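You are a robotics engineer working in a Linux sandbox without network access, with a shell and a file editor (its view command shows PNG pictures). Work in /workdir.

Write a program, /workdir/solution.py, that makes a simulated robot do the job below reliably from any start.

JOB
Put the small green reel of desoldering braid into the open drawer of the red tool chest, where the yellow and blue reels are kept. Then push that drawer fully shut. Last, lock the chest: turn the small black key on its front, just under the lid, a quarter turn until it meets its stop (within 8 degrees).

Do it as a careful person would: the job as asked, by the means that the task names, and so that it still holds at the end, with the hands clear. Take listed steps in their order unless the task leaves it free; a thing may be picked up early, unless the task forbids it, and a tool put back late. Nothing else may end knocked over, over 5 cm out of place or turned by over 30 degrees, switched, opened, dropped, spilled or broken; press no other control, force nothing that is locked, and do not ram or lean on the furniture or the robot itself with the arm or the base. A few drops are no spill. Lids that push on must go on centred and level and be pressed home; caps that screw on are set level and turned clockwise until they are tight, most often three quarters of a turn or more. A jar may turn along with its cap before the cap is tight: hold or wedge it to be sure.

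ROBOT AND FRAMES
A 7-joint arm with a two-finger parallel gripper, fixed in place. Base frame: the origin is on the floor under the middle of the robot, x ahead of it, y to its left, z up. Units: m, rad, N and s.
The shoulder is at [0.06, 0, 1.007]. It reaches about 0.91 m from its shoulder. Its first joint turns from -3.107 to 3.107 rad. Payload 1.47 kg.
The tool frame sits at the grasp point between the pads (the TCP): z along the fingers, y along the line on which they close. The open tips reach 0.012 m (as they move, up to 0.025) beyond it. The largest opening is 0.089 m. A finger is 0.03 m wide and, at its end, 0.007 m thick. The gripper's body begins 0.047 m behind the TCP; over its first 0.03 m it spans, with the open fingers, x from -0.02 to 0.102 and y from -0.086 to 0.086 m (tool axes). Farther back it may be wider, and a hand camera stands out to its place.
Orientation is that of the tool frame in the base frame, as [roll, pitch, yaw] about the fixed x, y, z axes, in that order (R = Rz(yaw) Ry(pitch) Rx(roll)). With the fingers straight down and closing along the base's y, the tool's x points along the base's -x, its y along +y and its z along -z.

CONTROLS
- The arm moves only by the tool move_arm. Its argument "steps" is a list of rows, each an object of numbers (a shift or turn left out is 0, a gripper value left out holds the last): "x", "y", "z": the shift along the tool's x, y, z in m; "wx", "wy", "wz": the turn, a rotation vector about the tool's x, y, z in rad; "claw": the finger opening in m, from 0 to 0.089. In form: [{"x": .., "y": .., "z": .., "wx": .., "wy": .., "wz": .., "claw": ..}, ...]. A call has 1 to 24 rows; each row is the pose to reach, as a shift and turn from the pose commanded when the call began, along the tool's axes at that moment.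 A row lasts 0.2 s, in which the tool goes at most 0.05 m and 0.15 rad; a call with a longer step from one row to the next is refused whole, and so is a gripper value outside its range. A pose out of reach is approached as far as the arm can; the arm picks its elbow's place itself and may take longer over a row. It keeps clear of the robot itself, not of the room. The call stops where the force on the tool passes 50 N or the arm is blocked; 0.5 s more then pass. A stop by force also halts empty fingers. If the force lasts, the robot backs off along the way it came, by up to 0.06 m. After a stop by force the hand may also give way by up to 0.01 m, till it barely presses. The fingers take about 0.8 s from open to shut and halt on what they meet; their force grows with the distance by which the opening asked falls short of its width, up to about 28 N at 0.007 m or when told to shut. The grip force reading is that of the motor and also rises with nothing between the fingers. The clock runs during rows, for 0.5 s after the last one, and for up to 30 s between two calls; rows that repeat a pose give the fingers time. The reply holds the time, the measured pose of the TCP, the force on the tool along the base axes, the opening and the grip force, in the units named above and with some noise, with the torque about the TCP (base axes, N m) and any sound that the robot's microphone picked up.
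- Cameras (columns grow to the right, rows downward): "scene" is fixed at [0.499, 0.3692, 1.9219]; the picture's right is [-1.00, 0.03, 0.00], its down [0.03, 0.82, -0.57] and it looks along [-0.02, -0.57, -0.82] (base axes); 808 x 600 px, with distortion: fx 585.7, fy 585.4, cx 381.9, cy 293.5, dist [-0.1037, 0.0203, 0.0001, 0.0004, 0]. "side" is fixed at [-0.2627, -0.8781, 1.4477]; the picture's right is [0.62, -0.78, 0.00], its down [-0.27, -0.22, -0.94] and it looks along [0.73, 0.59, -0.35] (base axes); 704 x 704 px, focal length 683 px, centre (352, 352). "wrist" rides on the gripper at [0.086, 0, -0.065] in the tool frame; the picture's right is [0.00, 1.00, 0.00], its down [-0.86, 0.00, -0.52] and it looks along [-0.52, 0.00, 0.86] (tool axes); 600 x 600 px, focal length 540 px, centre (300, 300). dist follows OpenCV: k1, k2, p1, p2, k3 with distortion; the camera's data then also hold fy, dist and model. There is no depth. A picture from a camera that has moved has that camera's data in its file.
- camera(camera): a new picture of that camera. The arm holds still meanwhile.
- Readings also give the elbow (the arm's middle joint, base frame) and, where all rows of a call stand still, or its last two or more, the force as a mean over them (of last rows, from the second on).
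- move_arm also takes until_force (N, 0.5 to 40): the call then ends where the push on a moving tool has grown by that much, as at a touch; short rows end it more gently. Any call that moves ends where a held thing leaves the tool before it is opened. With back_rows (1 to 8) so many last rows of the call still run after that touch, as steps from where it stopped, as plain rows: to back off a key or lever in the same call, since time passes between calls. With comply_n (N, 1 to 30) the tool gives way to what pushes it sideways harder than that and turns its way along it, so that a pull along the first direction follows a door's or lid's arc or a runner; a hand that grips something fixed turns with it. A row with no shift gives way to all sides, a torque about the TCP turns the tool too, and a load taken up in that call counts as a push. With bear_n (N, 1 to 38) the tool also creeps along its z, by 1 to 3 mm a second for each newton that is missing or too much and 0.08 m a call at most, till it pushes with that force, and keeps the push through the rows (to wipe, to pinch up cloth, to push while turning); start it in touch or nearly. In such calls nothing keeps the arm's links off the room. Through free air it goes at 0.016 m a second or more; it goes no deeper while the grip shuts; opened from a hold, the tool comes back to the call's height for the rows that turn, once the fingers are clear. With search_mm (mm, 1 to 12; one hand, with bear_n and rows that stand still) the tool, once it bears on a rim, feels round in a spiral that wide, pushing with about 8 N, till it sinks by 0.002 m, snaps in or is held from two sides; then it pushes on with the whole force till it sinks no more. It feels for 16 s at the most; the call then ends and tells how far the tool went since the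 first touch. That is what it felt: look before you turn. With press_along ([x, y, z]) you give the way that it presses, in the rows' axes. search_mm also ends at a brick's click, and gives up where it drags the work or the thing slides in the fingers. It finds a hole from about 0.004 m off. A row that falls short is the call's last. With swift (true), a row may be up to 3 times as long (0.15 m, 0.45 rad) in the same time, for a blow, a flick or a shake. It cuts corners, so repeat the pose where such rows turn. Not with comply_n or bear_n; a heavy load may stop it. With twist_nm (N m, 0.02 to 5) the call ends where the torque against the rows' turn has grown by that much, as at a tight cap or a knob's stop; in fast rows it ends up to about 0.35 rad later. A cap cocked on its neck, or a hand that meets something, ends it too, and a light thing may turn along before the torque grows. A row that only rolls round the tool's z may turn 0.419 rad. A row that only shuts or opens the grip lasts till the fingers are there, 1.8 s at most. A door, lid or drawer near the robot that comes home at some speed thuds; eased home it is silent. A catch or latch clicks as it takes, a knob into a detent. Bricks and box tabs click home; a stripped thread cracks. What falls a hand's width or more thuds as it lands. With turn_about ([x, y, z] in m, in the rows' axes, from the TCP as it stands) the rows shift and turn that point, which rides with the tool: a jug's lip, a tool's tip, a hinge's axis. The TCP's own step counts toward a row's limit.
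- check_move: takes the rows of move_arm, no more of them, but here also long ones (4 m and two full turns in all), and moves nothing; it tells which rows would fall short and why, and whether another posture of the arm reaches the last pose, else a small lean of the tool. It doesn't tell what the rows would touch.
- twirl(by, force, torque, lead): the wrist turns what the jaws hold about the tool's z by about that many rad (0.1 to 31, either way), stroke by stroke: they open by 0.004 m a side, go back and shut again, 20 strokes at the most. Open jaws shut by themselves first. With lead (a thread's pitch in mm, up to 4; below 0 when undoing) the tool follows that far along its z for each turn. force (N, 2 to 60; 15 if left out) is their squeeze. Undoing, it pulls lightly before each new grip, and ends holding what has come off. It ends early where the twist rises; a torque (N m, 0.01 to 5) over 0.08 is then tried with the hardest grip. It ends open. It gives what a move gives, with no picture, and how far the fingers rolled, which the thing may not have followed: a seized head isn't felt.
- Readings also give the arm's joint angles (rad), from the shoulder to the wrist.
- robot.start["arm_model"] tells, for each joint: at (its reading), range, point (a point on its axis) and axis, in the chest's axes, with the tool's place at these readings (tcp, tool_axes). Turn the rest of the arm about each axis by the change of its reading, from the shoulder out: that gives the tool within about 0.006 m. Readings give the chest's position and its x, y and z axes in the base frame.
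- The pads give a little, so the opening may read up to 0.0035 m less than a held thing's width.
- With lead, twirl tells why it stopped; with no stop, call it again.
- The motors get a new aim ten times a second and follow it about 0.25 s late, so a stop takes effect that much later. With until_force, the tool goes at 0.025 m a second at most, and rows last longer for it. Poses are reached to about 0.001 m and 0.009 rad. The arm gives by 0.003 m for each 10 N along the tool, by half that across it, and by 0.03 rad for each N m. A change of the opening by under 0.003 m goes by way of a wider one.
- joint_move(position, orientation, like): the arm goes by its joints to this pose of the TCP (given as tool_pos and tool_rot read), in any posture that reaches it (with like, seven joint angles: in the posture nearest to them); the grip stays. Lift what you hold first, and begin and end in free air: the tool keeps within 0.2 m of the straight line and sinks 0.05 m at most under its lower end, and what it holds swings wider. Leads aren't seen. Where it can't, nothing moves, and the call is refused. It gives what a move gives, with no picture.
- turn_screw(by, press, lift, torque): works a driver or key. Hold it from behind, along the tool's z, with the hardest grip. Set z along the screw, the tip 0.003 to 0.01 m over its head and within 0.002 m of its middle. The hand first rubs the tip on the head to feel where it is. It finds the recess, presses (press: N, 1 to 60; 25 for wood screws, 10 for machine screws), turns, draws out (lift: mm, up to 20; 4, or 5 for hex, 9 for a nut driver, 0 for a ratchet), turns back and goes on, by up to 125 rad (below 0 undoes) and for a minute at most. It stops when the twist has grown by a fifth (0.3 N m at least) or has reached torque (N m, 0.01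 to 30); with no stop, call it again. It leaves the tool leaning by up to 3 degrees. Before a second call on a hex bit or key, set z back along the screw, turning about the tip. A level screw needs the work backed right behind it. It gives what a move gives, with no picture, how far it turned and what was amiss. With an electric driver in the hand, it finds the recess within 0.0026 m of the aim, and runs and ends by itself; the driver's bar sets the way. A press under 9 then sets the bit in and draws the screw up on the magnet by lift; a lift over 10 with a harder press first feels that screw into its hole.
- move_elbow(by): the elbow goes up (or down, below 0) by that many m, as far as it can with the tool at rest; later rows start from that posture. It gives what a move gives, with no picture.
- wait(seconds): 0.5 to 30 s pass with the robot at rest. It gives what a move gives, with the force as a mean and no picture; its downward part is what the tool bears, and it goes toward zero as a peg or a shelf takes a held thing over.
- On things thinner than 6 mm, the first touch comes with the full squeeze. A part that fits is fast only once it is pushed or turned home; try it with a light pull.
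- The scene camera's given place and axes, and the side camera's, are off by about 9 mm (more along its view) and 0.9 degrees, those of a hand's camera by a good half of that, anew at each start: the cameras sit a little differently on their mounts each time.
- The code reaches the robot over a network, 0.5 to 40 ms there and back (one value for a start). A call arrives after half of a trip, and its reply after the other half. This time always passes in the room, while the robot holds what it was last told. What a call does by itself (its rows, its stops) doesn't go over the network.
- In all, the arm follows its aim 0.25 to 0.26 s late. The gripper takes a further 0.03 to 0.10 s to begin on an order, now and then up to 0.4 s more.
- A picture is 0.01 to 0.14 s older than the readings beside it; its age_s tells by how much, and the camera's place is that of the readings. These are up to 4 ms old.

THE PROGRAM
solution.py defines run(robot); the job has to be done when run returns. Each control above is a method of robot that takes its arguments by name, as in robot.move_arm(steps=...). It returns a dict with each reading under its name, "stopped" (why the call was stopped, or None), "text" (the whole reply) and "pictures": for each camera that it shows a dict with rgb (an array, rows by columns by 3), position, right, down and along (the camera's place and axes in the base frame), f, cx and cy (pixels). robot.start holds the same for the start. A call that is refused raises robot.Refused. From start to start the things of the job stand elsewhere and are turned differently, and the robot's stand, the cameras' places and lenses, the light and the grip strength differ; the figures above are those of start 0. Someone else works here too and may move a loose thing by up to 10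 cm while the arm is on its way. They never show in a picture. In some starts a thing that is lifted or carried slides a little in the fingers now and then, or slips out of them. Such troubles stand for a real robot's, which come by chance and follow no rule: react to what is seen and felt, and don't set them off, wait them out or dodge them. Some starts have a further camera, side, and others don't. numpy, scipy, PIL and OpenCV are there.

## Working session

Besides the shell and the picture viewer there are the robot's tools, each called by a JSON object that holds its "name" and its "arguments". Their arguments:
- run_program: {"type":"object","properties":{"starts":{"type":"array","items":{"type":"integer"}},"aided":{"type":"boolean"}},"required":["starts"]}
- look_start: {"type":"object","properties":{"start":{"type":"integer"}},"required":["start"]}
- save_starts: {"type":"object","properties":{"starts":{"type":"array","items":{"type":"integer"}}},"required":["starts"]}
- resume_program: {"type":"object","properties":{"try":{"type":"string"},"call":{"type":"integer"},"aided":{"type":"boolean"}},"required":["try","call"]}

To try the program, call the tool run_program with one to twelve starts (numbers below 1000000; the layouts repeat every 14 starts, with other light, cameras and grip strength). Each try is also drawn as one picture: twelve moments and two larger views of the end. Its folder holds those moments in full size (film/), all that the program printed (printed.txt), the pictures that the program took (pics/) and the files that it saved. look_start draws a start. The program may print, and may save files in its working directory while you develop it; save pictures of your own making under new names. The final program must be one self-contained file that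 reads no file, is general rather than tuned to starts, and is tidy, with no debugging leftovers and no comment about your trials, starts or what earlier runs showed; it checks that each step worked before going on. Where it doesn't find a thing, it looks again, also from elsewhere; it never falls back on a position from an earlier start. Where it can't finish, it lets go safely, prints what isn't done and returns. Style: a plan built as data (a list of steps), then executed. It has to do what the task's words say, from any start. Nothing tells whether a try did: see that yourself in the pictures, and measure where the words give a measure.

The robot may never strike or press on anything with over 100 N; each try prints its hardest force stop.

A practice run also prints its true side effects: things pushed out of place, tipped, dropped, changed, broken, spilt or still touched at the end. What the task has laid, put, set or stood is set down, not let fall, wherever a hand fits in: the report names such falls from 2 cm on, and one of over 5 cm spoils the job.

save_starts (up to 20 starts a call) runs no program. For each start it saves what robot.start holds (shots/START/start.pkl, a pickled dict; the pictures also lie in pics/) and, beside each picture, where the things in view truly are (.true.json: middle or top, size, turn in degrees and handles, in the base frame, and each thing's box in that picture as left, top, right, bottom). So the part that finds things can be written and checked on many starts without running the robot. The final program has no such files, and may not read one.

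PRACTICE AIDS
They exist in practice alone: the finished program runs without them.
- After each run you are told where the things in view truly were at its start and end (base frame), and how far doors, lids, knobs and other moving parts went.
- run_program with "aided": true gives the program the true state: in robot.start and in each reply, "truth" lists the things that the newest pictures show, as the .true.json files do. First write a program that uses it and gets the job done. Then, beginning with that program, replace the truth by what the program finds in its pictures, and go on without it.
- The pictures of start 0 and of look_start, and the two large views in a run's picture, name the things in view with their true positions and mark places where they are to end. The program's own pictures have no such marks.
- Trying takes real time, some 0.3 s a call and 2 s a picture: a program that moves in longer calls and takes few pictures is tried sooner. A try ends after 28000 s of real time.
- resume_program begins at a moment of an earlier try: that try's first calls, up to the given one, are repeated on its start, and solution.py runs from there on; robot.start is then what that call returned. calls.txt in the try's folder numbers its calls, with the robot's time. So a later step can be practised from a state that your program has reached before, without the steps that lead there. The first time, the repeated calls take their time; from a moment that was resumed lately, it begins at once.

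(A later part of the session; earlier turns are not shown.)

{"name": "run_program", "arguments": {"starts": [200,201,202,203,204,205,206,207,208,209,210,211]}}

```text
start 200: the program ran to its end; ended at 119 s after 75 calls; force stops 0; side effects: none; picture: runs/019_start200/film.png
truly, at the start (base frame, m): desoldering braid middle [0.808, -0.198, 0.905], turned 75.0 degrees; inside of the tool chest braid drawer top [0.462, 0.529, 1.114], turned -45.0 degrees; tool chest braid drawer middle [0.441, 0.509, 1.122], slid to 0.15 (shut 0.0, open 0.212); tool chest lock key middle [0.492, 0.488, 1.231], turned to 0.0 degrees (shut 0.0, open 90.0)
truly, at the end (base frame, m): desoldering braid middle [0.568, 0.526, 1.119], turned 75.0 degrees; tool chest braid drawer middle [0.547, 0.615, 1.122], slid to -0.0 (shut 0.0, open 0.212); tool chest lock key middle [0.492, 0.488, 1.231], turned to 90.0 degrees (shut 0.0, open 90.0); tool chest tweezers drawer middle [0.547, 0.615, 1.171], slid to 0.0 (shut 0.0, open 0.212); desoldering braid middle [0.535, 0.602, 1.119], turned -35.0 degrees; tool chest lid middle [0.669, 0.538, 1.29], turned to -0.0 degrees (shut 0.0, open 95.0); desoldering braid middle [0.474, 0.658, 1.119], turned -51.0 degrees; flux pen middle [0.704, 0.371, 1.171], turned -40.0 degrees; tool chest drivers drawer middle [0.645, 0.514, 1.067], slid to 0.0 (shut 0.0, open 0.212); tool chest flux drawer middle [0.746, 0.416, 1.171], slid to 0.0 (shut 0.0, open 0.212); desoldering braid middle [0.6, 0.672, 1.119], turned -39.0 degrees; tool chest stubs drawer middle [0.746, 0.416, 1.122], slid to 0.0 (shut 0.0, open 0.212); tool chest boards drawer middle [0.645, 0.514, 1.006], slid to 0.0 (shut 0.0, open 0.212); desoldering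 braid middle [0.54, 0.731, 1.119], turned -46.0 degrees; flux pen middle [0.251, 0.504, 0.908], turned 35.0 degrees; tool chest spools drawer middle [0.644, 0.513, 0.941], slid to 0.0 (shut 0.0, open 0.212)
truly, parts that move: tool chest braid drawer slides from 0 (shut) to 212 (open) mm: 150 at the start, -0 to 150 on the way, -0 at the end; tool chest lock key turns from 0 (shut) to 90 (open) degrees: 0 at the start, 0 to 90 on the way, 90 at the end; tool chest lid turns from 0 (shut) to 95 (open) degrees: -0 at the start, -0 to -0 on the way, -0 at the end; tool chest tweezers drawer slides from 0 (shut) to 212 (open) mm: 0 at the start, 0 to 0 on the way, 0 at the end; tool chest drivers drawer slides from 0 (shut) to 212 (open) mm: 0 at the start, 0 to 0 on the way, 0 at the end; tool chest flux drawer slides from 0 (shut) to 212 (open) mm: 0 at the start, 0 to 0 on the way, 0 at the end; tool chest stubs drawer slides from 0 (shut) to 212 (open) mm: 0 at the start, 0 to 0 on the way, 0 at the end; tool chest boards drawer slides from 0 (shut) to 212 (open) mm: 0 at the start, 0 to 0 on the way, 0 at the end
The chest's lock is at [0.502 0.499 1.232] m; its drawer is open by 0.151 m.
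The green reel lies at [ 0.806 -0.199  0.906] m.
The green reel lies in the drawer.
The drawer is shut.
The key stands at its stop, turned by 90 degrees.
Done: the reel is in the drawer, the drawer is shut and the chest is locked.

start 201: the program ran to its end; ended at 136 s after 102 calls; force stops 0; side effects: none; picture: runs/019_start201/film.png
truly, at the start (base frame, m): desoldering braid middle [0.089, -0.809, 0.905], turned -156.0 degrees; inside of the tool chest braid drawer top [0.564, -0.497, 1.114], turned -135.0 degrees; tool chest braid drawer middle [0.544, -0.477, 1.122], slid to 0.15 (shut 0.0, open 0.212); tool chest lock key middle [0.523, -0.528, 1.231], turned to 0.0 degrees (shut 0.0, open 90.0)
truly, at the end (base frame, m): desoldering braid middle [0.562, -0.604, 1.119], turned -128.0 degrees; tool chest braid drawer middle [0.65, -0.583, 1.122], slid to -0.0 (shut 0.0, open 0.212); tool chest lock key middle [0.523, -0.528, 1.231], turned to 90.0 degrees (shut 0.0, open 90.0); tweezers middle [0.638, -0.564, 1.168], turned -136.0 degrees; tool chest tweezers drawer middle [0.65, -0.583, 1.171], slid to 0.0 (shut 0.0, open 0.212); desoldering braid middle [0.637, -0.57, 1.119], turned -125.0 degrees; tool chest lid middle [0.573, -0.705, 1.29], turned to -0.0 degrees (shut 0.0, open 95.0); desoldering braid middle [0.693, -0.51, 1.119], turned -141.0 degrees; tool chest drivers drawer middle [0.549, -0.68, 1.067], slid to 0.0 (shut 0.0, open 0.212); tool chest flux drawer middle [0.451, -0.782, 1.171], slid to 0.0 (shut 0.0, open 0.212); desoldering braid middle [0.707, -0.635, 1.119], turned -129.0 degrees; tool chest stubs drawer middle [0.451, -0.782, 1.122], slid to 0.0 (shut 0.0, open 0.212); tool chest boards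 drawer middle [0.549, -0.68, 1.006], slid to 0.0 (shut 0.0, open 0.212); desoldering braid middle [0.766, -0.576, 1.119], turned -136.0 degrees; flux pen middle [0.54, -0.286, 0.908], turned -55.0 degrees; brass standoff middle [0.629, -0.361, 0.913], turned -135.0 degrees
truly, parts that move: tool chest braid drawer slides from 0 (shut) to 212 (open) mm: 150 at the start, -0 to 150 on the way, -0 at the end; tool chest lock key turns from 0 (shut) to 90 (open) degrees: 0 at the start, 0 to 90 on the way, 90 at the end; tool chest lid turns from 0 (shut) to 95 (open) degrees: -0 at the start, -0 to -0 on the way, -0 at the end; tool chest tweezers drawer slides from 0 (shut) to 212 (open) mm: 0 at the start, 0 to 0 on the way, 0 at the end; tool chest drivers drawer slides from 0 (shut) to 212 (open) mm: 0 at the start, 0 to 0 on the way, 0 at the end; tool chest flux drawer slides from 0 (shut) to 212 (open) mm: 0 at the start, 0 to 0 on the way, 0 at the end; tool chest boards drawer slides from 0 (shut) to 212 (open) mm: 0 at the start, 0 to 0 on the way, 0 at the end; tool chest stubs drawer slides from 0 (shut) to 212 (open) mm: 0 at the start, 0 to 0 on the way, 0 at the end
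The chest's lock is at [ 0.533 -0.539  1.231] m; its drawer is open by 0.150 m.
The green reel lies at [ 0.087 -0.808  0.905] m.
Could not carry the reel to the drawer: the reel slipped out of the fingers.
The green reel lies at [ 0.106 -0.77   0.905] m.
Could not pick up the reel: the reel has moved.
The green reel lies at [ 0.122 -0.712  0.905] m.
The green reel lies in the drawer.
The drawer is shut.
The key stands at its stop, turned by 90 degrees.
Done: the reel is in the drawer, the drawer is shut and the chest is locked.

start 202: the program ran to its end; ended at 113 s after 84 calls; force stops 0; side effects: none; picture: runs/019_start202/film.png
truly, at the start (base frame, m): desoldering braid middle [0.034, -0.728, 0.905], turned 125.0 degrees; inside of the tool chest braid drawer top [0.494, -0.497, 1.114], turned -135.0 degrees; tool chest braid drawer middle [0.473, -0.477, 1.122], slid to 0.15 (shut 0.0, open 0.212); tool chest lock key middle [0.453, -0.527, 1.231], turned to 0.0 degrees (shut 0.0, open 90.0)
truly, at the end (base frame, m): desoldering braid middle [0.493, -0.603, 1.119], turned 154.0 degrees; tool chest braid drawer middle [0.58, -0.583, 1.122], slid to -0.0 (shut 0.0, open 0.212); tool chest lock key middle [0.453, -0.527, 1.231], turned to 90.0 degrees (shut 0.0, open 90.0); tool chest tweezers drawer middle [0.58, -0.583, 1.171], slid to 0.0 (shut 0.0, open 0.212); desoldering braid middle [0.567, -0.57, 1.119], turned -125.0 degrees; tool chest lid middle [0.503, -0.705, 1.29], turned to -0.0 degrees (shut 0.0, open 95.0); desoldering braid middle [0.622, -0.51, 1.119], turned -141.0 degrees; tool chest drivers drawer middle [0.478, -0.68, 1.067], slid to 0.0 (shut 0.0, open 0.212); tool chest flux drawer middle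 [0.381, -0.782, 1.171], slid to 0.0 (shut 0.0, open 0.212); desoldering braid middle [0.636, -0.635, 1.119], turned -129.0 degrees; tool chest stubs drawer middle [0.381, -0.782, 1.122], slid to 0.0 (shut 0.0, open 0.212); tool chest boards drawer middle [0.478, -0.68, 1.006], slid to 0.0 (shut 0.0, open 0.212); desoldering braid middle [0.695, -0.576, 1.119], turned -136.0 degrees; flux pen middle [0.469, -0.286, 0.908], turned -55.0 degrees; brass standoff middle [0.559, -0.361, 0.913], turned -135.0 degrees; tool chest spools drawer middle [0.478, -0.68, 0.941], slid to 0.0 (shut 0.0, open 0.212)
truly, parts that move: tool chest braid drawer slides from 0 (shut) to 212 (open) mm: 150 at the start, -0 to 150 on the way, -0 at the end; tool chest lock key turns from 0 (shut) to 90 (open) degrees: 0 at the start, 0 to 90 on the way, 90 at the end; tool chest lid turns from 0 (shut) to 95 (open) degrees: -0 at the start, -0 to -0 on the way, -0 at the end; tool chest tweezers drawer slides from 0 (shut) to 212 (open) mm: 0 at the start, 0 to 0 on the way, 0 at the end; tool chest drivers drawer slides from 0 (shut) to 212 (open) mm: 0 at the start, 0 to 0 on the way, 0 at the end; tool chest flux drawer slides from 0 (shut) to 212 (open) mm: 0 at the start, 0 to 0 on the way, 0 at the end; tool chest stubs drawer slides from 0 (shut) to 212 (open) mm: 0 at the start, 0 to 0 on the way, 0 at the end; tool chest boards drawer slides from 0 (shut) to 212 (open) mm: 0 at the start, 0 to 0 on the way, 0 at the end
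The chest's lock is at [ 0.464 -0.538  1.231] m; its drawer is open by 0.150 m.
The green reel lies at [ 0.033 -0.728  0.905] m.
Could not pick up the reel: the reel has gone from under the hand.
The green reel lies at [ 0.075 -0.688  0.905] m.
The green reel lies in the drawer.
The drawer is shut.
The key stands at its stop, turned by 88 degrees.
Done: the reel is in the drawer, the drawer is shut and the chest is locked.

start 203: the program ran to its end; ended at 107 s after 74 calls; force stops 0; side effects: none; picture: runs/019_start203/film.png
truly, at the start (base frame, m): desoldering braid middle [0.512, -0.417, 0.905], turned -130.0 degrees; inside of the tool chest braid drawer top [0.751, 0.097, 1.114], turned -90.0 degrees; tool chest braid drawer middle [0.722, 0.097, 1.122], slid to 0.15 (shut 0.0, open 0.212); tool chest lock key middle [0.743, 0.047, 1.231], turned to 0.0 degrees (shut 0.0, open 90.0)
truly, at the end (base frame, m): desoldering braid middle [0.824, 0.023, 1.119], turned -102.0 degrees; tool chest braid drawer middle [0.872, 0.097, 1.122], slid to -0.0 (shut 0.0, open 0.212); tool chest lock key middle [0.743, 0.047, 1.231], turned to 90.0 degrees (shut 0.0, open 90.0); tweezers middle [0.85, 0.102, 1.168], turned -91.0 degrees; tool chest tweezers drawer middle [0.872, 0.097, 1.171], slid to 0.0 (shut 0.0, open 0.212); desoldering braid middle [0.854, 0.097, 1.119], turned -80.0 degrees; tool chest lid middle [0.904, -0.043, 1.29], turned to -0.0 degrees (shut 0.0, open 95.0); precision screwdriver middle [0.831, -0.042, 1.065], turned -89.0 degrees; desoldering braid middle [0.851, 0.179, 1.119], turned -96.0 degrees; tool chest drivers drawer middle [0.869, -0.043, 1.067], slid to 0.0 (shut 0.0, open 0.212); tool chest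 flux drawer middle [0.872, -0.184, 1.171], slid to 0.0 (shut 0.0, open 0.212); desoldering braid middle [0.949, 0.1, 1.119], turned -84.0 degrees; tool chest stubs drawer middle [0.872, -0.184, 1.122], slid to 0.0 (shut 0.0, open 0.212); tool chest boards drawer middle [0.869, -0.043, 1.006], slid to 0.0 (shut 0.0, open 0.212); flux pen middle [0.584, 0.229, 0.908], turned -10.0 degrees; brass standoff middle [0.7, 0.24, 0.913], turned -90.0 degrees
truly, parts that move: tool chest braid drawer slides from 0 (shut) to 212 (open) mm: 150 at the start, -0 to 150 on the way, -0 at the end; tool chest lock key turns from 0 (shut) to 90 (open) degrees: 0 at the start, 0 to 90 on the way, 90 at the end; tool chest lid turns from 0 (shut) to 95 (open) degrees: -0 at the start, -0 to -0 on the way, -0 at the end; tool chest tweezers drawer slides from 0 (shut) to 212 (open) mm: 0 at the start, 0 to 0 on the way, 0 at the end; tool chest drivers drawer slides from 0 (shut) to 212 (open) mm: 0 at the start, 0 to 0 on the way, 0 at the end; tool chest flux drawer slides from 0 (shut) to 212 (open) mm: 0 at the start, 0 to 0 on the way, 0 at the end; tool chest stubs drawer slides from 0 (shut) to 212 (open) mm: 0 at the start, 0 to 0 on the way, 0 at the end; tool chest boards drawer slides from 0 (shut) to 212 (open) mm: 0 at the start, 0 to 0 on the way, 0 at the end
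The chest's lock is at [0.76  0.047 1.231] m; its drawer is open by 0.150 m.
The green reel lies at [ 0.512 -0.417  0.905] m.
The green reel lies in the drawer.
The drawer is shut.
The key stands at its stop, turned by 88 degrees.
Done: the reel is in the drawer, the drawer is shut and the chest is locked.

start 204: the program ran to its end; ended at 108 s after 73 calls; force stops 0; side effects: none; picture: runs/019_start204/film.png
truly, at the start (base frame, m): desoldering braid middle [-0.01, -0.791, 0.905], turned -139.0 degrees; inside of the tool chest braid drawer top [0.564, -0.497, 1.114], turned -135.0 degrees; tool chest braid drawer middle [0.544, -0.477, 1.122], slid to 0.15 (shut 0.0, open 0.212); tool chest lock key middle [0.523, -0.527, 1.231], turned to 0.0 degrees (shut 0.0, open 90.0); desoldering braid middle [0.531, -0.464, 1.119], turned -125.0 degrees
truly, at the end (base frame, m): desoldering braid middle [0.564, -0.604, 1.119], turned -104.0 degrees; tool chest braid drawer middle [0.65, -0.583, 1.122], slid to -0.0 (shut 0.0, open 0.212); tool chest lock key middle [0.523, -0.527, 1.231], turned to 90.0 degrees (shut 0.0, open 90.0); tool chest tweezers drawer middle [0.65, -0.583, 1.171], slid to 0.0 (shut 0.0, open 0.212); desoldering braid middle [0.637, -0.57, 1.119], turned -125.0 degrees; tool chest lid middle [0.574, -0.705, 1.29], turned to -0.0 degrees (shut 0.0, open 95.0); precision screwdriver middle [0.522, -0.653, 1.065], turned -134.0 degrees; desoldering braid middle [0.693, -0.51, 1.119], turned -141.0 degrees; tool chest drivers drawer middle [0.549, -0.68, 1.067], slid to 0.0 (shut 0.0, open 0.212); tool chest flux drawer middle [0.452, -0.782, 1.171], slid to 0.0 (shut 0.0, open 0.212); desoldering braid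 middle [0.707, -0.635, 1.119], turned -129.0 degrees; tool chest stubs drawer middle [0.452, -0.782, 1.122], slid to 0.0 (shut 0.0, open 0.212); tool chest boards drawer middle [0.549, -0.68, 1.006], slid to 0.0 (shut 0.0, open 0.212); desoldering braid middle [0.766, -0.576, 1.119], turned -136.0 degrees; flux pen middle [0.54, -0.286, 0.908], turned -55.0 degrees; brass standoff middle [0.629, -0.36, 0.913], turned -135.0 degrees
truly, parts that move: tool chest braid drawer slides from 0 (shut) to 212 (open) mm: 150 at the start, -0 to 150 on the way, -0 at the end; tool chest lock key turns from 0 (shut) to 90 (open) degrees: 0 at the start, 0 to 90 on the way, 90 at the end; tool chest lid turns from 0 (shut) to 95 (open) degrees: -0 at the start, -0 to -0 on the way, -0 at the end; tool chest tweezers drawer slides from 0 (shut) to 212 (open) mm: 0 at the start, 0 to 0 on the way, 0 at the end; tool chest drivers drawer slides from 0 (shut) to 212 (open) mm: 0 at the start, 0 to 0 on the way, 0 at the end; tool chest flux drawer slides from 0 (shut) to 212 (open) mm: 0 at the start, 0 to 0 on the way, 0 at the end; tool chest boards drawer slides from 0 (shut) to 212 (open) mm: 0 at the start, 0 to 0 on the way, 0 at the end; tool chest stubs drawer slides from 0 (shut) to 212 (open) mm: 0 at the start, 0 to 0 on the way, 0 at the end
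The chest's lock is at [ 0.536 -0.538  1.231] m; its drawer is open by 0.150 m.
The green reel lies at [-0.01  -0.79   0.906] m.
The green reel lies in the drawer.
The drawer is shut.
The key stands at its stop, turned by 88 degrees.
Done: the reel is in the drawer, the drawer is shut and the chest is locked.

start 205: the program ran to its end; ended at 108 s after 73 calls; force stops 0; side effects: none; picture: runs/019_start205/film.png
truly, at the start (base frame, m): desoldering braid middle [0.02, -0.682, 0.905], turned 100.0 degrees; inside of the tool chest braid drawer top [0.529, -0.532, 1.114], turned -135.0 degrees; tool chest braid drawer middle [0.509, -0.512, 1.122], slid to 0.15 (shut 0.0, open 0.212); tool chest lock key middle [0.488, -0.563, 1.231], turned to 0.0 degrees (shut 0.0, open 90.0)
truly, at the end (base frame, m): desoldering braid middle [0.527, -0.637, 1.119], turned 134.0 degrees; tool chest braid drawer middle [0.615, -0.618, 1.122], slid to -0.0 (shut 0.0, open 0.212); tool chest lock key middle [0.488, -0.563, 1.231], turned to 90.0 degrees (shut 0.0, open 90.0); tool chest tweezers drawer middle [0.615, -0.618, 1.171], slid to 0.0 (shut 0.0, open 0.212); desoldering braid middle [0.602, -0.606, 1.119], turned -125.0 degrees; tool chest lid middle [0.538, -0.74, 1.29], turned to -0.0 degrees (shut 0.0, open 95.0); precision screwdriver middle [0.487, -0.688, 1.065], turned -134.0 degrees; desoldering braid middle [0.658, -0.545, 1.119], turned -141.0 degrees; flux pen middle [0.371, -0.775, 1.171], turned -130.0 degrees; tool chest drivers drawer middle [0.514, -0.716, 1.067], slid to 0.0 (shut 0.0, open 0.212); tool chest flux drawer middle [0.416, -0.817, 1.171], slid to 0.0 (shut 0.0, open 0.212); desoldering braid middle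 [0.672, -0.671, 1.119], turned -129.0 degrees; tool chest stubs drawer middle [0.416, -0.817, 1.122], slid to 0.0 (shut 0.0, open 0.212); tool chest boards drawer middle [0.513, -0.715, 1.006], slid to 0.0 (shut 0.0, open 0.212); desoldering braid middle [0.731, -0.611, 1.119], turned -136.0 degrees; flux pen middle [0.504, -0.321, 0.908], turned -55.0 degrees
truly, parts that move: tool chest braid drawer slides from 0 (shut) to 212 (open) mm: 150 at the start, -0 to 150 on the way, -0 at the end; tool chest lock key turns from 0 (shut) to 90 (open) degrees: 0 at the start, 0 to 90 on the way, 90 at the end; tool chest lid turns from 0 (shut) to 95 (open) degrees: -0 at the start, -0 to -0 on the way, -0 at the end; tool chest tweezers drawer slides from 0 (shut) to 212 (open) mm: 0 at the start, 0 to 0 on the way, 0 at the end; tool chest drivers drawer slides from 0 (shut) to 212 (open) mm: 0 at the start, 0 to 0 on the way, 0 at the end; tool chest flux drawer slides from 0 (shut) to 212 (open) mm: 0 at the start, 0 to 0 on the way, 0 at the end; tool chest stubs drawer slides from 0 (shut) to 212 (open) mm: 0 at the start, 0 to 0 on the way, 0 at the end; tool chest boards drawer slides from 0 (shut) to 212 (open) mm: 0 at the start, 0 to 0 on the way, 0 at the end
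The chest's lock is at [ 0.499 -0.573  1.231] m; its drawer is open by 0.150 m.
The green reel lies at [ 0.019 -0.681  0.906] m.
The green reel lies in the drawer.
The drawer is shut.
The key stands at its stop, turned by 90 degrees.
Done: the reel is in the drawer, the drawer is shut and the chest is locked.

start 206: the program ran to its end; ended at 111 s after 74 calls; force stops 0; side effects: none; picture: runs/019_start206/film.png
truly, at the start (base frame, m): desoldering braid middle [0.436, -0.619, 0.905], turned -95.0 degrees; inside of the tool chest braid drawer top [0.65, -0.003, 1.114], turned -90.0 degrees; tool chest braid drawer middle [0.622, -0.003, 1.122], slid to 0.15 (shut 0.0, open 0.212); tool chest lock key middle [0.643, -0.053, 1.231], turned to 0.0 degrees (shut 0.0, open 90.0); desoldering braid middle [0.601, 0.079, 1.119], turned -96.0 degrees; desoldering braid middle [0.604, -0.003, 1.119], turned -80.0 degrees
truly, at the end (base frame, m): desoldering braid middle [0.725, -0.078, 1.119], turned -50.0 degrees; tool chest braid drawer middle [0.772, -0.003, 1.122], slid to -0.0 (shut 0.0, open 0.212); tool chest lock key middle [0.643, -0.053, 1.231], turned to 90.0 degrees (shut 0.0, open 90.0); tool chest tweezers drawer middle [0.772, -0.003, 1.171], slid to 0.0 (shut 0.0, open 0.212); desoldering braid middle [0.754, -0.003, 1.119], turned -80.0 degrees; tool chest lid middle [0.804, -0.143, 1.29], turned to -0.0 degrees (shut 0.0, open 95.0); precision screwdriver middle [0.731, -0.142, 1.065], turned -89.0 degrees; desoldering braid middle [0.75, 0.079, 1.119], turned -96.0 degrees; tool chest drivers drawer middle [0.769, -0.143, 1.067], slid to 0.0 (shut 0.0, open 0.212); flux brush middle [0.799, -0.271, 1.224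], turned -88.0 degrees; tool chest flux drawer middle [0.772, -0.284, 1.171], slid to 0.0 (shut 0.0, open 0.212); cable stub middle [0.798, -0.223, 1.117], turned -88.0 degrees; desoldering braid middle [0.849, 0.0, 1.119], turned -84.0 degrees; tool chest stubs drawer middle [0.772, -0.284, 1.122], slid to 0.0 (shut 0.0, open 0.212); tool chest boards drawer middle [0.769, -0.143, 1.006], slid to 0.0 (shut 0.0, open 0.212); desoldering braid middle [0.849, 0.084, 1.119], turned -91.0 degrees
truly, parts that move: tool chest braid drawer slides from 0 (shut) to 212 (open) mm: 150 at the start, -0 to 150 on the way, -0 at the end; tool chest lock key turns from 0 (shut) to 90 (open) degrees: 0 at the start, 0 to 90 on the way, 90 at the end; tool chest lid turns from 0 (shut) to 95 (open) degrees: -0 at the start, -0 to -0 on the way, -0 at the end; tool chest tweezers drawer slides from 0 (shut) to 212 (open) mm: 0 at the start, 0 to 0 on the way, 0 at the end; tool chest drivers drawer slides from 0 (shut) to 212 (open) mm: 0 at the start, 0 to 0 on the way, 0 at the end; tool chest flux drawer slides from 0 (shut) to 212 (open) mm: 0 at the start, 0 to 0 on the way, 0 at the end; tool chest stubs drawer slides from 0 (shut) to 212 (open) mm: 0 at the start, 0 to 0 on the way, 0 at the end; tool chest boards drawer slides from 0 (shut) to 212 (open) mm: 0 at the start, 0 to 0 on the way, 0 at the end
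The chest's lock is at [ 0.66  -0.052  1.231] m; its drawer is open by 0.150 m.
The green reel lies at [ 0.436 -0.619  0.905] m.
The green reel lies in the drawer.
The drawer is shut.
The key stands at its stop, turned by 90 degrees.
Done: the reel is in the drawer, the drawer is shut and the chest is locked.

start 207: the program ran to its end; ended at 109 s after 73 calls; force stops 0; side effects: none; picture: runs/019_start207/film.png
truly, at the start (base frame, m): desoldering braid middle [0.776, -0.157, 0.905], turned 22.0 degrees; inside of the tool chest braid drawer top [0.532, 0.458, 1.114], turned -45.0 degrees; tool chest braid drawer middle [0.512, 0.438, 1.122], slid to 0.15 (shut 0.0, open 0.212); tool chest lock key middle [0.563, 0.417, 1.231], turned to 0.0 degrees (shut 0.0, open 90.0); desoldering braid middle [0.439, 0.481, 1.119], turned -51.0 degrees; desoldering braid middle [0.5, 0.425, 1.119], turned -35.0 degrees
truly, at the end (base frame, m): desoldering braid middle [0.638, 0.457, 1.119], turned 34.0 degrees; tool chest braid drawer middle [0.618, 0.544, 1.122], slid to -0.0 (shut 0.0, open 0.212); tool chest lock key middle [0.563, 0.417, 1.231], turned to 90.0 degrees (shut 0.0, open 90.0); tool chest tweezers drawer middle [0.618, 0.544, 1.171], slid to 0.0 (shut 0.0, open 0.212); desoldering braid middle [0.606, 0.531, 1.119], turned -35.0 degrees; tool chest lid middle [0.74, 0.468, 1.29], turned to -0.0 degrees (shut 0.0, open 95.0); desoldering braid middle [0.545, 0.587, 1.119], turned -51.0 degrees; tool chest drivers drawer middle [0.716, 0.443, 1.067], slid to 0.0 (shut 0.0, open 0.212); flux pen middle [0.815, 0.344, 1.171], turned -43.0 degrees; tool chest flux drawer middle [0.817, 0.346, 1.171], slid to 0.0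 (shut 0.0, open 0.212); desoldering braid middle [0.67, 0.601, 1.119], turned -39.0 degrees; tool chest stubs drawer middle [0.817, 0.346, 1.122], slid to 0.0 (shut 0.0, open 0.212); tool chest boards drawer middle [0.715, 0.443, 1.006], slid to 0.0 (shut 0.0, open 0.212); desoldering braid middle [0.611, 0.66, 1.119], turned -46.0 degrees; flux pen middle [0.321, 0.434, 0.908], turned 35.0 degrees; brass standoff middle [0.396, 0.523, 0.913], turned -45.0 degrees
truly, parts that move: tool chest braid drawer slides from 0 (shut) to 212 (open) mm: 150 at the start, -0 to 150 on the way, -0 at the end; tool chest lock key turns from 0 (shut) to 90 (open) degrees: 0 at the start, 0 to 90 on the way, 90 at the end; tool chest tweezers drawer slides from 0 (shut) to 212 (open) mm: 0 at the start, 0 to 0 on the way, 0 at the end; tool chest lid turns from 0 (shut) to 95 (open) degrees: -0 at the start, -0 to -0 on the way, -0 at the end; tool chest drivers drawer slides from 0 (shut) to 212 (open) mm: 0 at the start, 0 to 0 on the way, 0 at the end; tool chest flux drawer slides from 0 (shut) to 212 (open) mm: 0 at the start, 0 to 0 on the way, 0 at the end; tool chest stubs drawer slides from 0 (shut) to 212 (open) mm: 0 at the start, 0 to 0 on the way, 0 at the end; tool chest boards drawer slides from 0 (shut) to 212 (open) mm: 0 at the start, 0 to 0 on the way, 0 at the end
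The chest's lock is at [0.573 0.429 1.231] m; its drawer is open by 0.150 m.
The green reel lies at [ 0.775 -0.157  0.906] m.
The green reel lies in the drawer.
The drawer is shut.
The key stands at its stop, turned by 90 degrees.
Done: the reel is in the drawer, the drawer is shut and the chest is locked.

start 208: the program ran to its end; ended at 81 s after 97 calls; force stops 0; side effects: none; picture: runs/019_start208/film.png
truly, at the start (base frame, m): desoldering braid middle [0.733, -0.245, 0.905], turned -55.0 degrees; inside of the tool chest braid drawer top [0.462, 0.388, 1.114], turned -45.0 degrees; tool chest braid drawer middle [0.441, 0.367, 1.122], slid to 0.15 (shut 0.0, open 0.212); tool chest lock key middle [0.492, 0.347, 1.231], turned to 0.0 degrees (shut 0.0, open 90.0); desoldering braid middle [0.368, 0.41, 1.119], turned -51.0 degrees; desoldering braid middle [0.429, 0.355, 1.119], turned -35.0 degrees; desoldering braid middle [0.494, 0.424, 1.119], turned -39.0 degrees
truly, at the end (base frame, m): desoldering braid middle [0.338, 0.252, 0.905], turned -50.0 degrees; inside of the tool chest braid drawer top [0.462, 0.388, 1.114], turned -45.0 degrees; tool chest braid drawer middle [0.441, 0.367, 1.122], slid to 0.15 (shut 0.0, open 0.212); tool chest lock key middle [0.492, 0.347, 1.231], turned to 0.0 degrees (shut 0.0, open 90.0); desoldering braid middle [0.429, 0.355, 1.119], turned -35.0 degrees; desoldering braid middle [0.368, 0.41, 1.119], turned -51.0 degrees; flux pen middle [0.251, 0.363, 0.908], turned 35.0 degrees; desoldering braid middle [0.494, 0.424, 1.119], turned -39.0 degrees; tool chest tweezers drawer middle [0.547, 0.474, 1.171], slid to 0.0 (shut 0.0, open 0.212); tool chest drivers drawer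 middle [0.645, 0.372, 1.067], slid to 0.0 (shut 0.0, open 0.212); tool chest boards drawer middle [0.645, 0.372, 1.006], slid to 0.0 (shut 0.0, open 0.212); flux pen middle [0.705, 0.23, 1.171], turned -40.0 degrees; tool chest spools drawer middle [0.644, 0.372, 0.941], slid to 0.0 (shut 0.0, open 0.212); tool chest lid middle [0.669, 0.397, 1.29], turned to -0.0 degrees (shut 0.0, open 95.0); tool chest stubs drawer middle [0.746, 0.275, 1.122], slid to 0.0 (shut 0.0, open 0.212); tool chest flux drawer middle [0.746, 0.275, 1.171], slid to 0.0 (shut 0.0, open 0.212)
truly, parts that move: tool chest braid drawer slides from 0 (shut) to 212 (open) mm: 150 at the start, 150 to 150 on the way, 150 at the end; tool chest lock key turns from 0 (shut) to 90 (open) degrees: 0 at the start, 0 to 0 on the way, 0 at the end; tool chest lid turns from 0 (shut) to 95 (open) degrees: -0 at the start, -0 to -0 on the way, -0 at the end; tool chest tweezers drawer slides from 0 (shut) to 212 (open) mm: 0 at the start, 0 to 0 on the way, 0 at the end; tool chest drivers drawer slides from 0 (shut) to 212 (open) mm: 0 at the start, 0 to 0 on the way, 0 at the end; tool chest flux drawer slides from 0 (shut) to 212 (open) mm: 0 at the start, 0 to 0 on the way, 0 at the end; tool chest stubs drawer slides from 0 (shut) to 212 (open) mm: 0 at the start, 0 to 0 on the way, 0 at the end; tool chest boards drawer slides from 0 (shut) to 212 (open) mm: 0 at the start, 0 to 0 on the way, 0 at the end
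The chest's lock is at [0.502 0.356 1.232] m; its drawer is open by 0.148 m.
The green reel lies at [ 0.733 -0.246  0.907] m.
Could not carry the reel to the drawer: the reel slipped out of the fingers.
The green reel lies at [0.337 0.249 0.907] m.
Could not pick up the reel: there is no way to the reel.
The green reel lies at [0.337 0.249 0.907] m.
Could not pick up the reel: there is no way to the reel.
The green reel lies at [0.337 0.249 0.907] m.
Could not pick up the reel: there is no way to the reel.
The green reel lies at [0.337 0.249 0.907] m.
Could not pick up the reel: there is no way to the reel.
The green reel lies at [0.337 0.25  0.907] m.
Could not pick up the reel: there is no way to the reel.
The green reel lies at [0.337 0.249 0.907] m.
Could not pick up the reel: there is no way to the reel.
The green reel lies at [0.337 0.249 0.907] m.
Could not pick up the reel: there is no way to the reel.
The green reel lies at [0.337 0.249 0.907] m.
Could not pick up the reel: there is no way to the reel.
The green reel lies at [0.337 0.249 0.907] m.
Could not pick up the reel: there is no way to the reel.
The green reel lies at [0.337 0.249 0.907] m.
Could not pick up the reel: there is no way to the reel.
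Not done: pick up the reel; carry the reel to the drawer; set the reel down there; see that the reel lies in the drawer; push the drawer shut; take hold of the key; turn the key to its stop; let go of the key; stand clear

start 209: the program ran to its end; ended at 110 s after 74 calls; force stops 0; side effects: none; picture: runs/019_start209/film.png
truly, at the start (base frame, m): desoldering braid middle [0.563, -0.527, 0.905], turned -145.0 degrees; inside of the tool chest braid drawer top [0.651, 0.047, 1.114], turned -90.0 degrees; tool chest braid drawer middle [0.622, 0.047, 1.122], slid to 0.15 (shut 0.0, open 0.212); tool chest lock key middle [0.643, -0.003, 1.231], turned to 0.0 degrees (shut 0.0, open 90.0); desoldering braid middle [0.604, 0.047, 1.119], turned -80.0 degrees; desoldering braid middle [0.601, 0.129, 1.119], turned -96.0 degrees; desoldering braid middle [0.699, 0.05, 1.119], turned -84.0 degrees
truly, at the end (base frame, m): desoldering braid middle [0.724, -0.029, 1.119], turned -113.0 degrees; tool chest braid drawer middle [0.772, 0.047, 1.122], slid to -0.0 (shut 0.0, open 0.212); tool chest lock key middle [0.643, -0.003, 1.231], turned to 90.0 degrees (shut 0.0, open 90.0); tweezers middle [0.75, 0.052, 1.168], turned -91.0 degrees; tool chest tweezers drawer middle [0.772, 0.047, 1.171], slid to 0.0 (shut 0.0, open 0.212); desoldering braid middle [0.754, 0.047, 1.119], turned -80.0 degrees; tool chest lid middle [0.804, -0.093, 1.29], turned to -0.0 degrees (shut 0.0, open 95.0); desoldering braid middle [0.75, 0.129, 1.119], turned -96.0 degrees; tool chest drivers drawer middle [0.769, -0.093, 1.067], slid to 0.0 (shut 0.0, open 0.212); flux pen middle [0.769, -0.234, 1.171], turned -88.0 degrees; tool chest flux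 drawer middle [0.772, -0.234, 1.171], slid to 0.0 (shut 0.0, open 0.212); desoldering braid middle [0.849, 0.05, 1.119], turned -84.0 degrees; tool chest stubs drawer middle [0.772, -0.234, 1.122], slid to 0.0 (shut 0.0, open 0.212); tool chest boards drawer middle [0.769, -0.093, 1.006], slid to 0.0 (shut 0.0, open 0.212); flux pen middle [0.484, 0.179, 0.908], turned -10.0 degrees; brass standoff middle [0.6, 0.19, 0.913], turned -90.0 degrees
truly, parts that move: tool chest braid drawer slides from 0 (shut) to 212 (open) mm: 150 at the start, -0 to 150 on the way, -0 at the end; tool chest lock key turns from 0 (shut) to 90 (open) degrees: 0 at the start, 0 to 90 on the way, 90 at the end; tool chest lid turns from 0 (shut) to 95 (open) degrees: -0 at the start, -0 to -0 on the way, -0 at the end; tool chest tweezers drawer slides from 0 (shut) to 212 (open) mm: 0 at the start, 0 to 0 on the way, 0 at the end; tool chest drivers drawer slides from 0 (shut) to 212 (open) mm: 0 at the start, 0 to 0 on the way, 0 at the end; tool chest flux drawer slides from 0 (shut) to 212 (open) mm: 0 at the start, 0 to 0 on the way, 0 at the end; tool chest stubs drawer slides from 0 (shut) to 212 (open) mm: 0 at the start, 0 to 0 on the way, 0 at the end; tool chest boards drawer slides from 0 (shut) to 212 (open) mm: 0 at the start, 0 to 0 on the way, 0 at the end
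The chest's lock is at [ 0.659 -0.004  1.231] m; its drawer is open by 0.151 m.
The green reel lies at [ 0.562 -0.528  0.905] m.
The green reel lies in the drawer.
The drawer is shut.
The key stands at its stop, turned by 90 degrees.
Done: the reel is in the drawer, the drawer is shut and the chest is locked.

start 210: the program ran to its end; ended at 112 s after 75 calls; force stops 0; side effects: none; picture: runs/019_start210/film.png
truly, at the start (base frame, m): desoldering braid middle [0.393, -0.708, 0.905], turned -6.0 degrees; inside of the tool chest braid drawer top [0.651, 0.047, 1.114], turned -90.0 degrees; tool chest braid drawer middle [0.622, 0.047, 1.122], slid to 0.15 (shut 0.0, open 0.212); tool chest lock key middle [0.643, -0.003, 1.231], turned to 0.0 degrees (shut 0.0, open 90.0); desoldering braid middle [0.604, 0.047, 1.119], turned -80.0 degrees; desoldering braid middle [0.601, 0.129, 1.119], turned -96.0 degrees; desoldering braid middle [0.699, 0.05, 1.119], turned -84.0 degrees
truly, at the end (base frame, m): desoldering braid middle [0.722, -0.028, 1.119], turned 29.0 degrees; tool chest braid drawer middle [0.772, 0.047, 1.122], slid to -0.0 (shut 0.0, open 0.212); tool chest lock key middle [0.643, -0.003, 1.231], turned to 90.0 degrees (shut 0.0, open 90.0); tool chest tweezers drawer middle [0.772, 0.047, 1.171], slid to 0.0 (shut 0.0, open 0.212); desoldering braid middle [0.754, 0.047, 1.119], turned -80.0 degrees; tool chest lid middle [0.804, -0.093, 1.29], turned to -0.0 degrees (shut 0.0, open 95.0); precision screwdriver middle [0.731, -0.092, 1.065], turned -89.0 degrees; desoldering braid middle [0.75, 0.129, 1.119], turned -96.0 degrees; tool chest drivers drawer middle [0.769, -0.093, 1.067], slid to 0.0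 (shut 0.0, open 0.212); tool chest flux drawer middle [0.772, -0.234, 1.171], slid to 0.0 (shut 0.0, open 0.212); tool chest stubs drawer middle [0.772, -0.234, 1.122], slid to 0.0 (shut 0.0, open 0.212); tool chest boards drawer middle [0.769, -0.093, 1.006], slid to 0.0 (shut 0.0, open 0.212); tool chest spools drawer middle [0.768, -0.093, 0.941], slid to 0.0 (shut 0.0, open 0.212)
truly, parts that move: tool chest braid drawer slides from 0 (shut) to 212 (open) mm: 150 at the start, -0 to 150 on the way, -0 at the end; tool chest lock key turns from 0 (shut) to 90 (open) degrees: 0 at the start, 0 to 90 on the way, 90 at the end; tool chest tweezers drawer slides from 0 (shut) to 212 (open) mm: 0 at the start, 0 to 0 on the way, 0 at the end; tool chest lid turns from 0 (shut) to 95 (open) degrees: -0 at the start, -0 to -0 on the way, -0 at the end; tool chest drivers drawer slides from 0 (shut) to 212 (open) mm: 0 at the start, 0 to 0 on the way, 0 at the end; tool chest flux drawer slides from 0 (shut) to 212 (open) mm: 0 at the start, 0 to 0 on the way, 0 at the end; tool chest stubs drawer slides from 0 (shut) to 212 (open) mm: 0 at the start, 0 to 0 on the way, 0 at the end; tool chest boards drawer slides from 0 (shut) to 212 (open) mm: 0 at the start, 0 to 0 on the way, 0 at the end
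The chest's lock is at [ 0.66  -0.003  1.231] m; its drawer is open by 0.150 m.
The green reel lies at [ 0.393 -0.709  0.906] m.
The green reel lies in the drawer.
The drawer is shut.
The key stands at its stop, turned by 90 degrees.
Done: the reel is in the drawer, the drawer is shut and the chest is locked.

start 211: the program ran to its end; ended at 117 s after 90 calls; force stops 0; side effects: none; picture: runs/019_start211/film.png
truly, at the start (base frame, m): desoldering braid middle [0.474, -0.674, 0.905], turned -8.0 degrees; inside of the tool chest braid drawer top [0.701, 0.047, 1.114], turned -90.0 degrees; tool chest braid drawer middle [0.672, 0.047, 1.122], slid to 0.15 (shut 0.0, open 0.212); tool chest lock key middle [0.693, -0.003, 1.231], turned to 0.0 degrees (shut 0.0, open 90.0)
truly, at the end (base frame, m): desoldering braid middle [0.772, -0.019, 1.119], turned 56.0 degrees; inside of the tool chest braid drawer top [0.851, 0.047, 1.114], turned -90.0 degrees; tool chest braid drawer middle [0.822, 0.047, 1.122], slid to -0.0 (shut 0.0, open 0.212); tool chest lock key middle [0.693, -0.003, 1.231], turned to 90.0 degrees (shut 0.0, open 90.0); tool chest tweezers drawer middle [0.822, 0.047, 1.171], slid to 0.0 (shut 0.0, open 0.212); desoldering braid middle [0.804, 0.047, 1.119], turned -80.0 degrees; heat tape roll middle [0.86, -0.018, 1.224], turned -83.0 degrees; tool chest lid middle [0.854, -0.093, 1.29], turned to -0.0 degrees (shut 0.0, open 95.0); desoldering braid middle [0.801, 0.129, 1.119], turned -96.0 degrees; tool chest drivers drawer middle [0.819, -0.093, 1.067], slid to 0.0 (shut 0.0, open 0.212); tweezers middle [0.905, 0.047, 1.168], turned -90.0 degrees; tool chest flux drawer middle [0.822, -0.234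, 1.171], slid to 0.0 (shut 0.0, open 0.212); desoldering braid middle [0.899, 0.05, 1.119], turned -84.0 degrees; tool chest stubs drawer middle [0.822, -0.234, 1.122], slid to 0.0 (shut 0.0, open 0.212); tool chest boards drawer middle [0.819, -0.093, 1.006], slid to 0.0 (shut 0.0, open 0.212); desoldering braid middle [0.899, 0.134, 1.119], turned -91.0 degrees
truly, parts that move: tool chest braid drawer slides from 0 (shut) to 212 (open) mm: 150 at the start, -0 to 150 on the way, -0 at the end; tool chest lock key turns from 0 (shut) to 90 (open) degrees: 0 at the start, 0 to 90 on the way, 90 at the end; tool chest tweezers drawer slides from 0 (shut) to 212 (open) mm: 0 at the start, 0 to 0 on the way, 0 at the end; tool chest lid turns from 0 (shut) to 95 (open) degrees: -0 at the start, -0 to -0 on the way, -0 at the end; tool chest drivers drawer slides from 0 (shut) to 212 (open) mm: 0 at the start, 0 to 0 on the way, 0 at the end; tool chest flux drawer slides from 0 (shut) to 212 (open) mm: 0 at the start, 0 to 0 on the way, 0 at the end; tool chest stubs drawer slides from 0 (shut) to 212 (open) mm: 0 at the start, 0 to 0 on the way, 0 at the end; tool chest boards drawer slides from 0 (shut) to 212 (open) mm: 0 at the start, 0 to 0 on the way, 0 at the end
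The chest's lock is at [ 0.71  -0.002  1.231] m; its drawer is open by 0.151 m.
The green reel lies at [ 0.475 -0.672  0.906] m.
Could not pick up the reel: the reel has moved.
The green reel lies at [ 0.462 -0.741  0.906] m.
The green reel lies in the drawer.
The drawer is shut.
The key stands at its stop, turned by 88 degrees.
Done: the reel is in the drawer, the drawer is shut and the chest is locked.
```

```bash
cd /workdir && sed -n 28,52p runs/019_start208/calls.txt | tr '\n' ';'; ls runs/019_start208/pics | grep png | tr '\n' ' '
```

```text
28 33.3 s move_arm;29 34.4 s move_arm;30 36.0 s move_arm;31 37.4 s move_arm;32 37.7 s check_move;33 43.1 s move_arm;34 44.6 s move_arm;35 44.6 s check_move;36 46.3 s move_arm;37 46.4 s camera;38 46.4 s camera;39 46.5 s check_move;40 48.6 s move_arm;41 48.6 s camera;42 48.7 s check_move;43 49.8 s move_arm;44 50.9 s move_arm;45 50.9 s check_move;46 52.0 s move_arm;47 52.1 s camera;48 52.1 s check_move;49 53.2 s move_arm;50 54.4 s move_arm;51 54.4 s check_move;52 55.5 s move_arm;000_scene.png 000_side.png 000_wrist.png 005_wrist.png 008_wrist.png 012_wrist.png 015_wrist.png 019_wrist.png 024_wrist.png 029_wrist.png 031_wrist.png 043_wrist.png 044_scene.png 047_wrist.png 054_wrist.png 060_wrist.png 067_wrist.png 073_wrist.png 080_wrist.png 087_wrist.png 093_wrist.png 100_wrist.png 106_wrist.png 
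```

View /workdir/runs/019_start208/film.png

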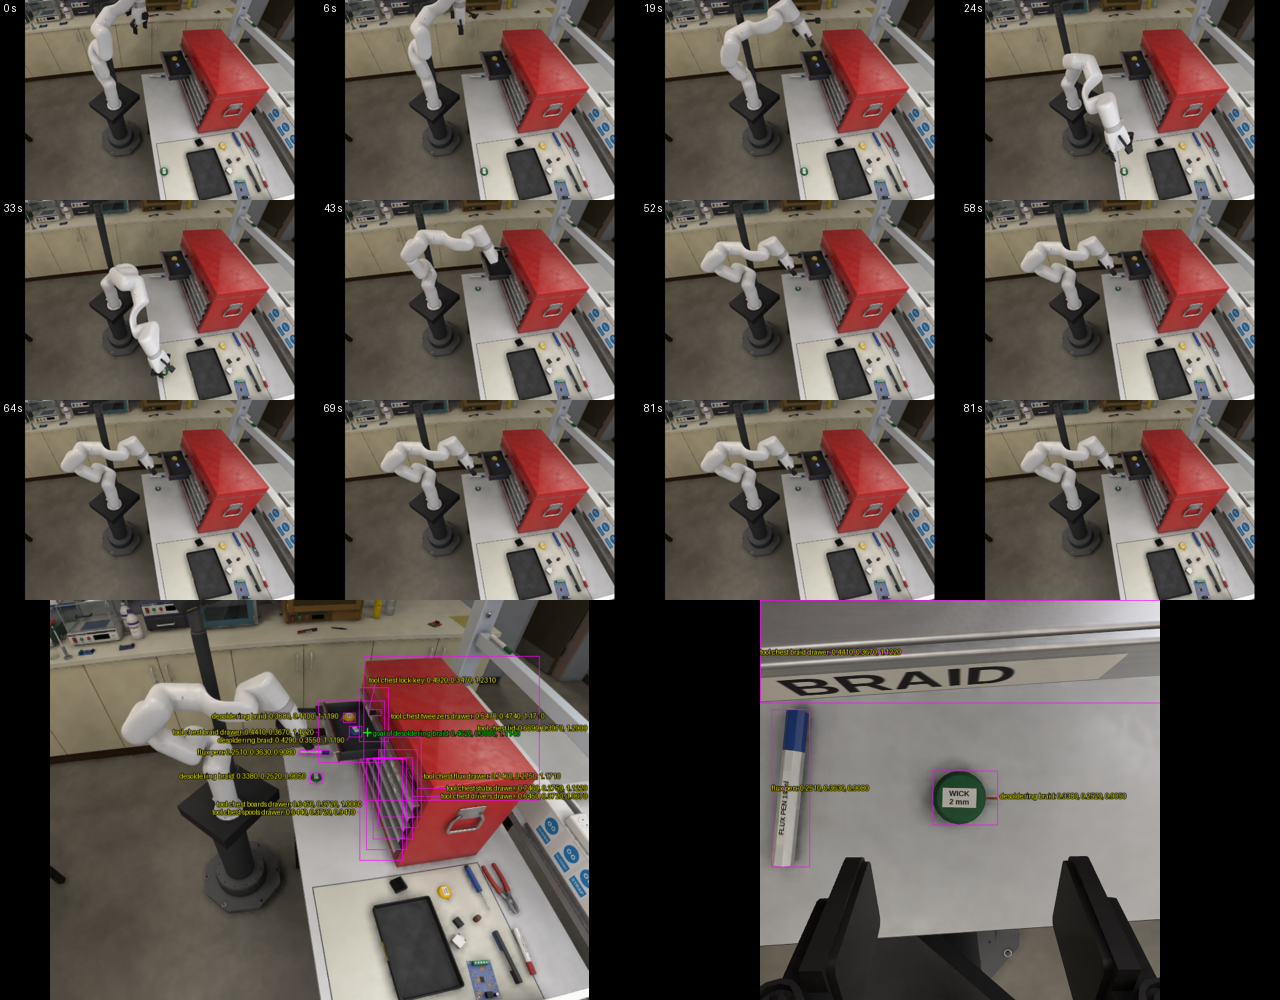

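```bash
cd /workdir && cat > solution.py <<'E'
def run(robot):
    print(robot.start["text"][:900])
E
```

```text
(no output)
```

{"name": "resume_program", "arguments": {"try": "runs/019_start208", "call": 33}}

```text
start 208: the program ran to its end; ended at 43 s after 0 calls; force stops 0; side effects: none; picture: runs/020_start208/film.png
truly, at the start (base frame, m): desoldering braid middle [0.733, -0.245, 0.905], turned -55.0 degrees; inside of the tool chest braid drawer top [0.462, 0.388, 1.114], turned -45.0 degrees; tool chest braid drawer middle [0.441, 0.367, 1.122], slid to 0.15 (shut 0.0, open 0.212); tool chest lock key middle [0.492, 0.347, 1.231], turned to 0.0 degrees (shut 0.0, open 90.0); desoldering braid middle [0.368, 0.41, 1.119], turned -51.0 degrees; desoldering braid middle [0.429, 0.355, 1.119], turned -35.0 degrees; desoldering braid middle [0.494, 0.424, 1.119], turned -39.0 degrees
truly, at the end (base frame, m): desoldering braid middle [0.338, 0.252, 0.905], turned -50.0 degrees; inside of the tool chest braid drawer top [0.462, 0.388, 1.114], turned -45.0 degrees; tool chest braid drawer middle [0.441, 0.367, 1.122], slid to 0.15 (shut 0.0, open 0.212); tool chest lock key middle [0.492, 0.347, 1.231], turned to 0.0 degrees (shut 0.0, open 90.0); desoldering braid middle [0.429, 0.355, 1.119], turned -35.0 degrees; desoldering braid middle [0.494, 0.424, 1.119], turned -39.0 degrees; desoldering braid middle [0.368, 0.41, 1.119], turned -51.0 degrees; tool chest tweezers drawer middle [0.547, 0.474, 1.171], slid to 0.0 (shut 0.0, open 0.212); tool chest drivers drawer middle [0.645, 0.372, 1.067], slid to 0.0 (shut 0.0, open 0.212); flux pen middle [0.705, 0.23, 1.171], turned -40.0 degrees; tool chest lid middle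 [0.669, 0.397, 1.29], turned to -0.0 degrees (shut 0.0, open 95.0); tool chest boards drawer middle [0.645, 0.372, 1.006], slid to 0.0 (shut 0.0, open 0.212); tool chest flux drawer middle [0.746, 0.275, 1.171], slid to 0.0 (shut 0.0, open 0.212); tool chest stubs drawer middle [0.746, 0.275, 1.122], slid to 0.0 (shut 0.0, open 0.212); tool chest spools drawer middle [0.644, 0.372, 0.941], slid to 0.0 (shut 0.0, open 0.212); flux pen middle [0.251, 0.363, 0.908], turned 35.0 degrees
truly, parts that move: tool chest braid drawer slides from 0 (shut) to 212 (open) mm: 150 at the start, 150 to 150 on the way, 150 at the end; tool chest lock key turns from 0 (shut) to 90 (open) degrees: 0 at the start, 0 to 0 on the way, 0 at the end; tool chest lid turns from 0 (shut) to 95 (open) degrees: -0 at the start, -0 to -0 on the way, -0 at the end; tool chest tweezers drawer slides from 0 (shut) to 212 (open) mm: 0 at the start, 0 to 0 on the way, 0 at the end; tool chest drivers drawer slides from 0 (shut) to 212 (open) mm: 0 at the start, 0 to 0 on the way, 0 at the end; tool chest flux drawer slides from 0 (shut) to 212 (open) mm: 0 at the start, 0 to 0 on the way, 0 at the end; tool chest stubs drawer slides from 0 (shut) to 212 (open) mm: 0 at the start, 0 to 0 on the way, 0 at the end; tool chest boards drawer slides from 0 (shut) to 212 (open) mm: 0 at the start, 0 to 0 on the way, 0 at the end
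clock: 43.1
tool_pos: [0.4595, 0.2796, 1.1872]
tool_rot: [-3.141, -0.523, 0.523]
wrist_force: [-0.5, 0.3, -0.1]
mean force: [-0.01, 0.22, -0.34]
wrist_torque: [-0.02, 0.02, -0.01]
grip_width: 0.0
grasp_force: 19.4
joint angles: [0.581, -0.335, 0.04, 1.95, -0.042, 1.007, 0.113]
elbow: [0.0192, -0.0246, 1.3019]
joints allow a turn about the tool's z of: [3.142, -3.316]
chest position: [0.0001, -0.0002, 1.0069]
chest axes: [[1.0, 0.0, 0.0], [0.0, 1.0, 0.0], [0.0, 0.0, 1.0]]
heard: thud
stopped in row 23: the held thing left the tool; the commanded pose is now the measured one
```

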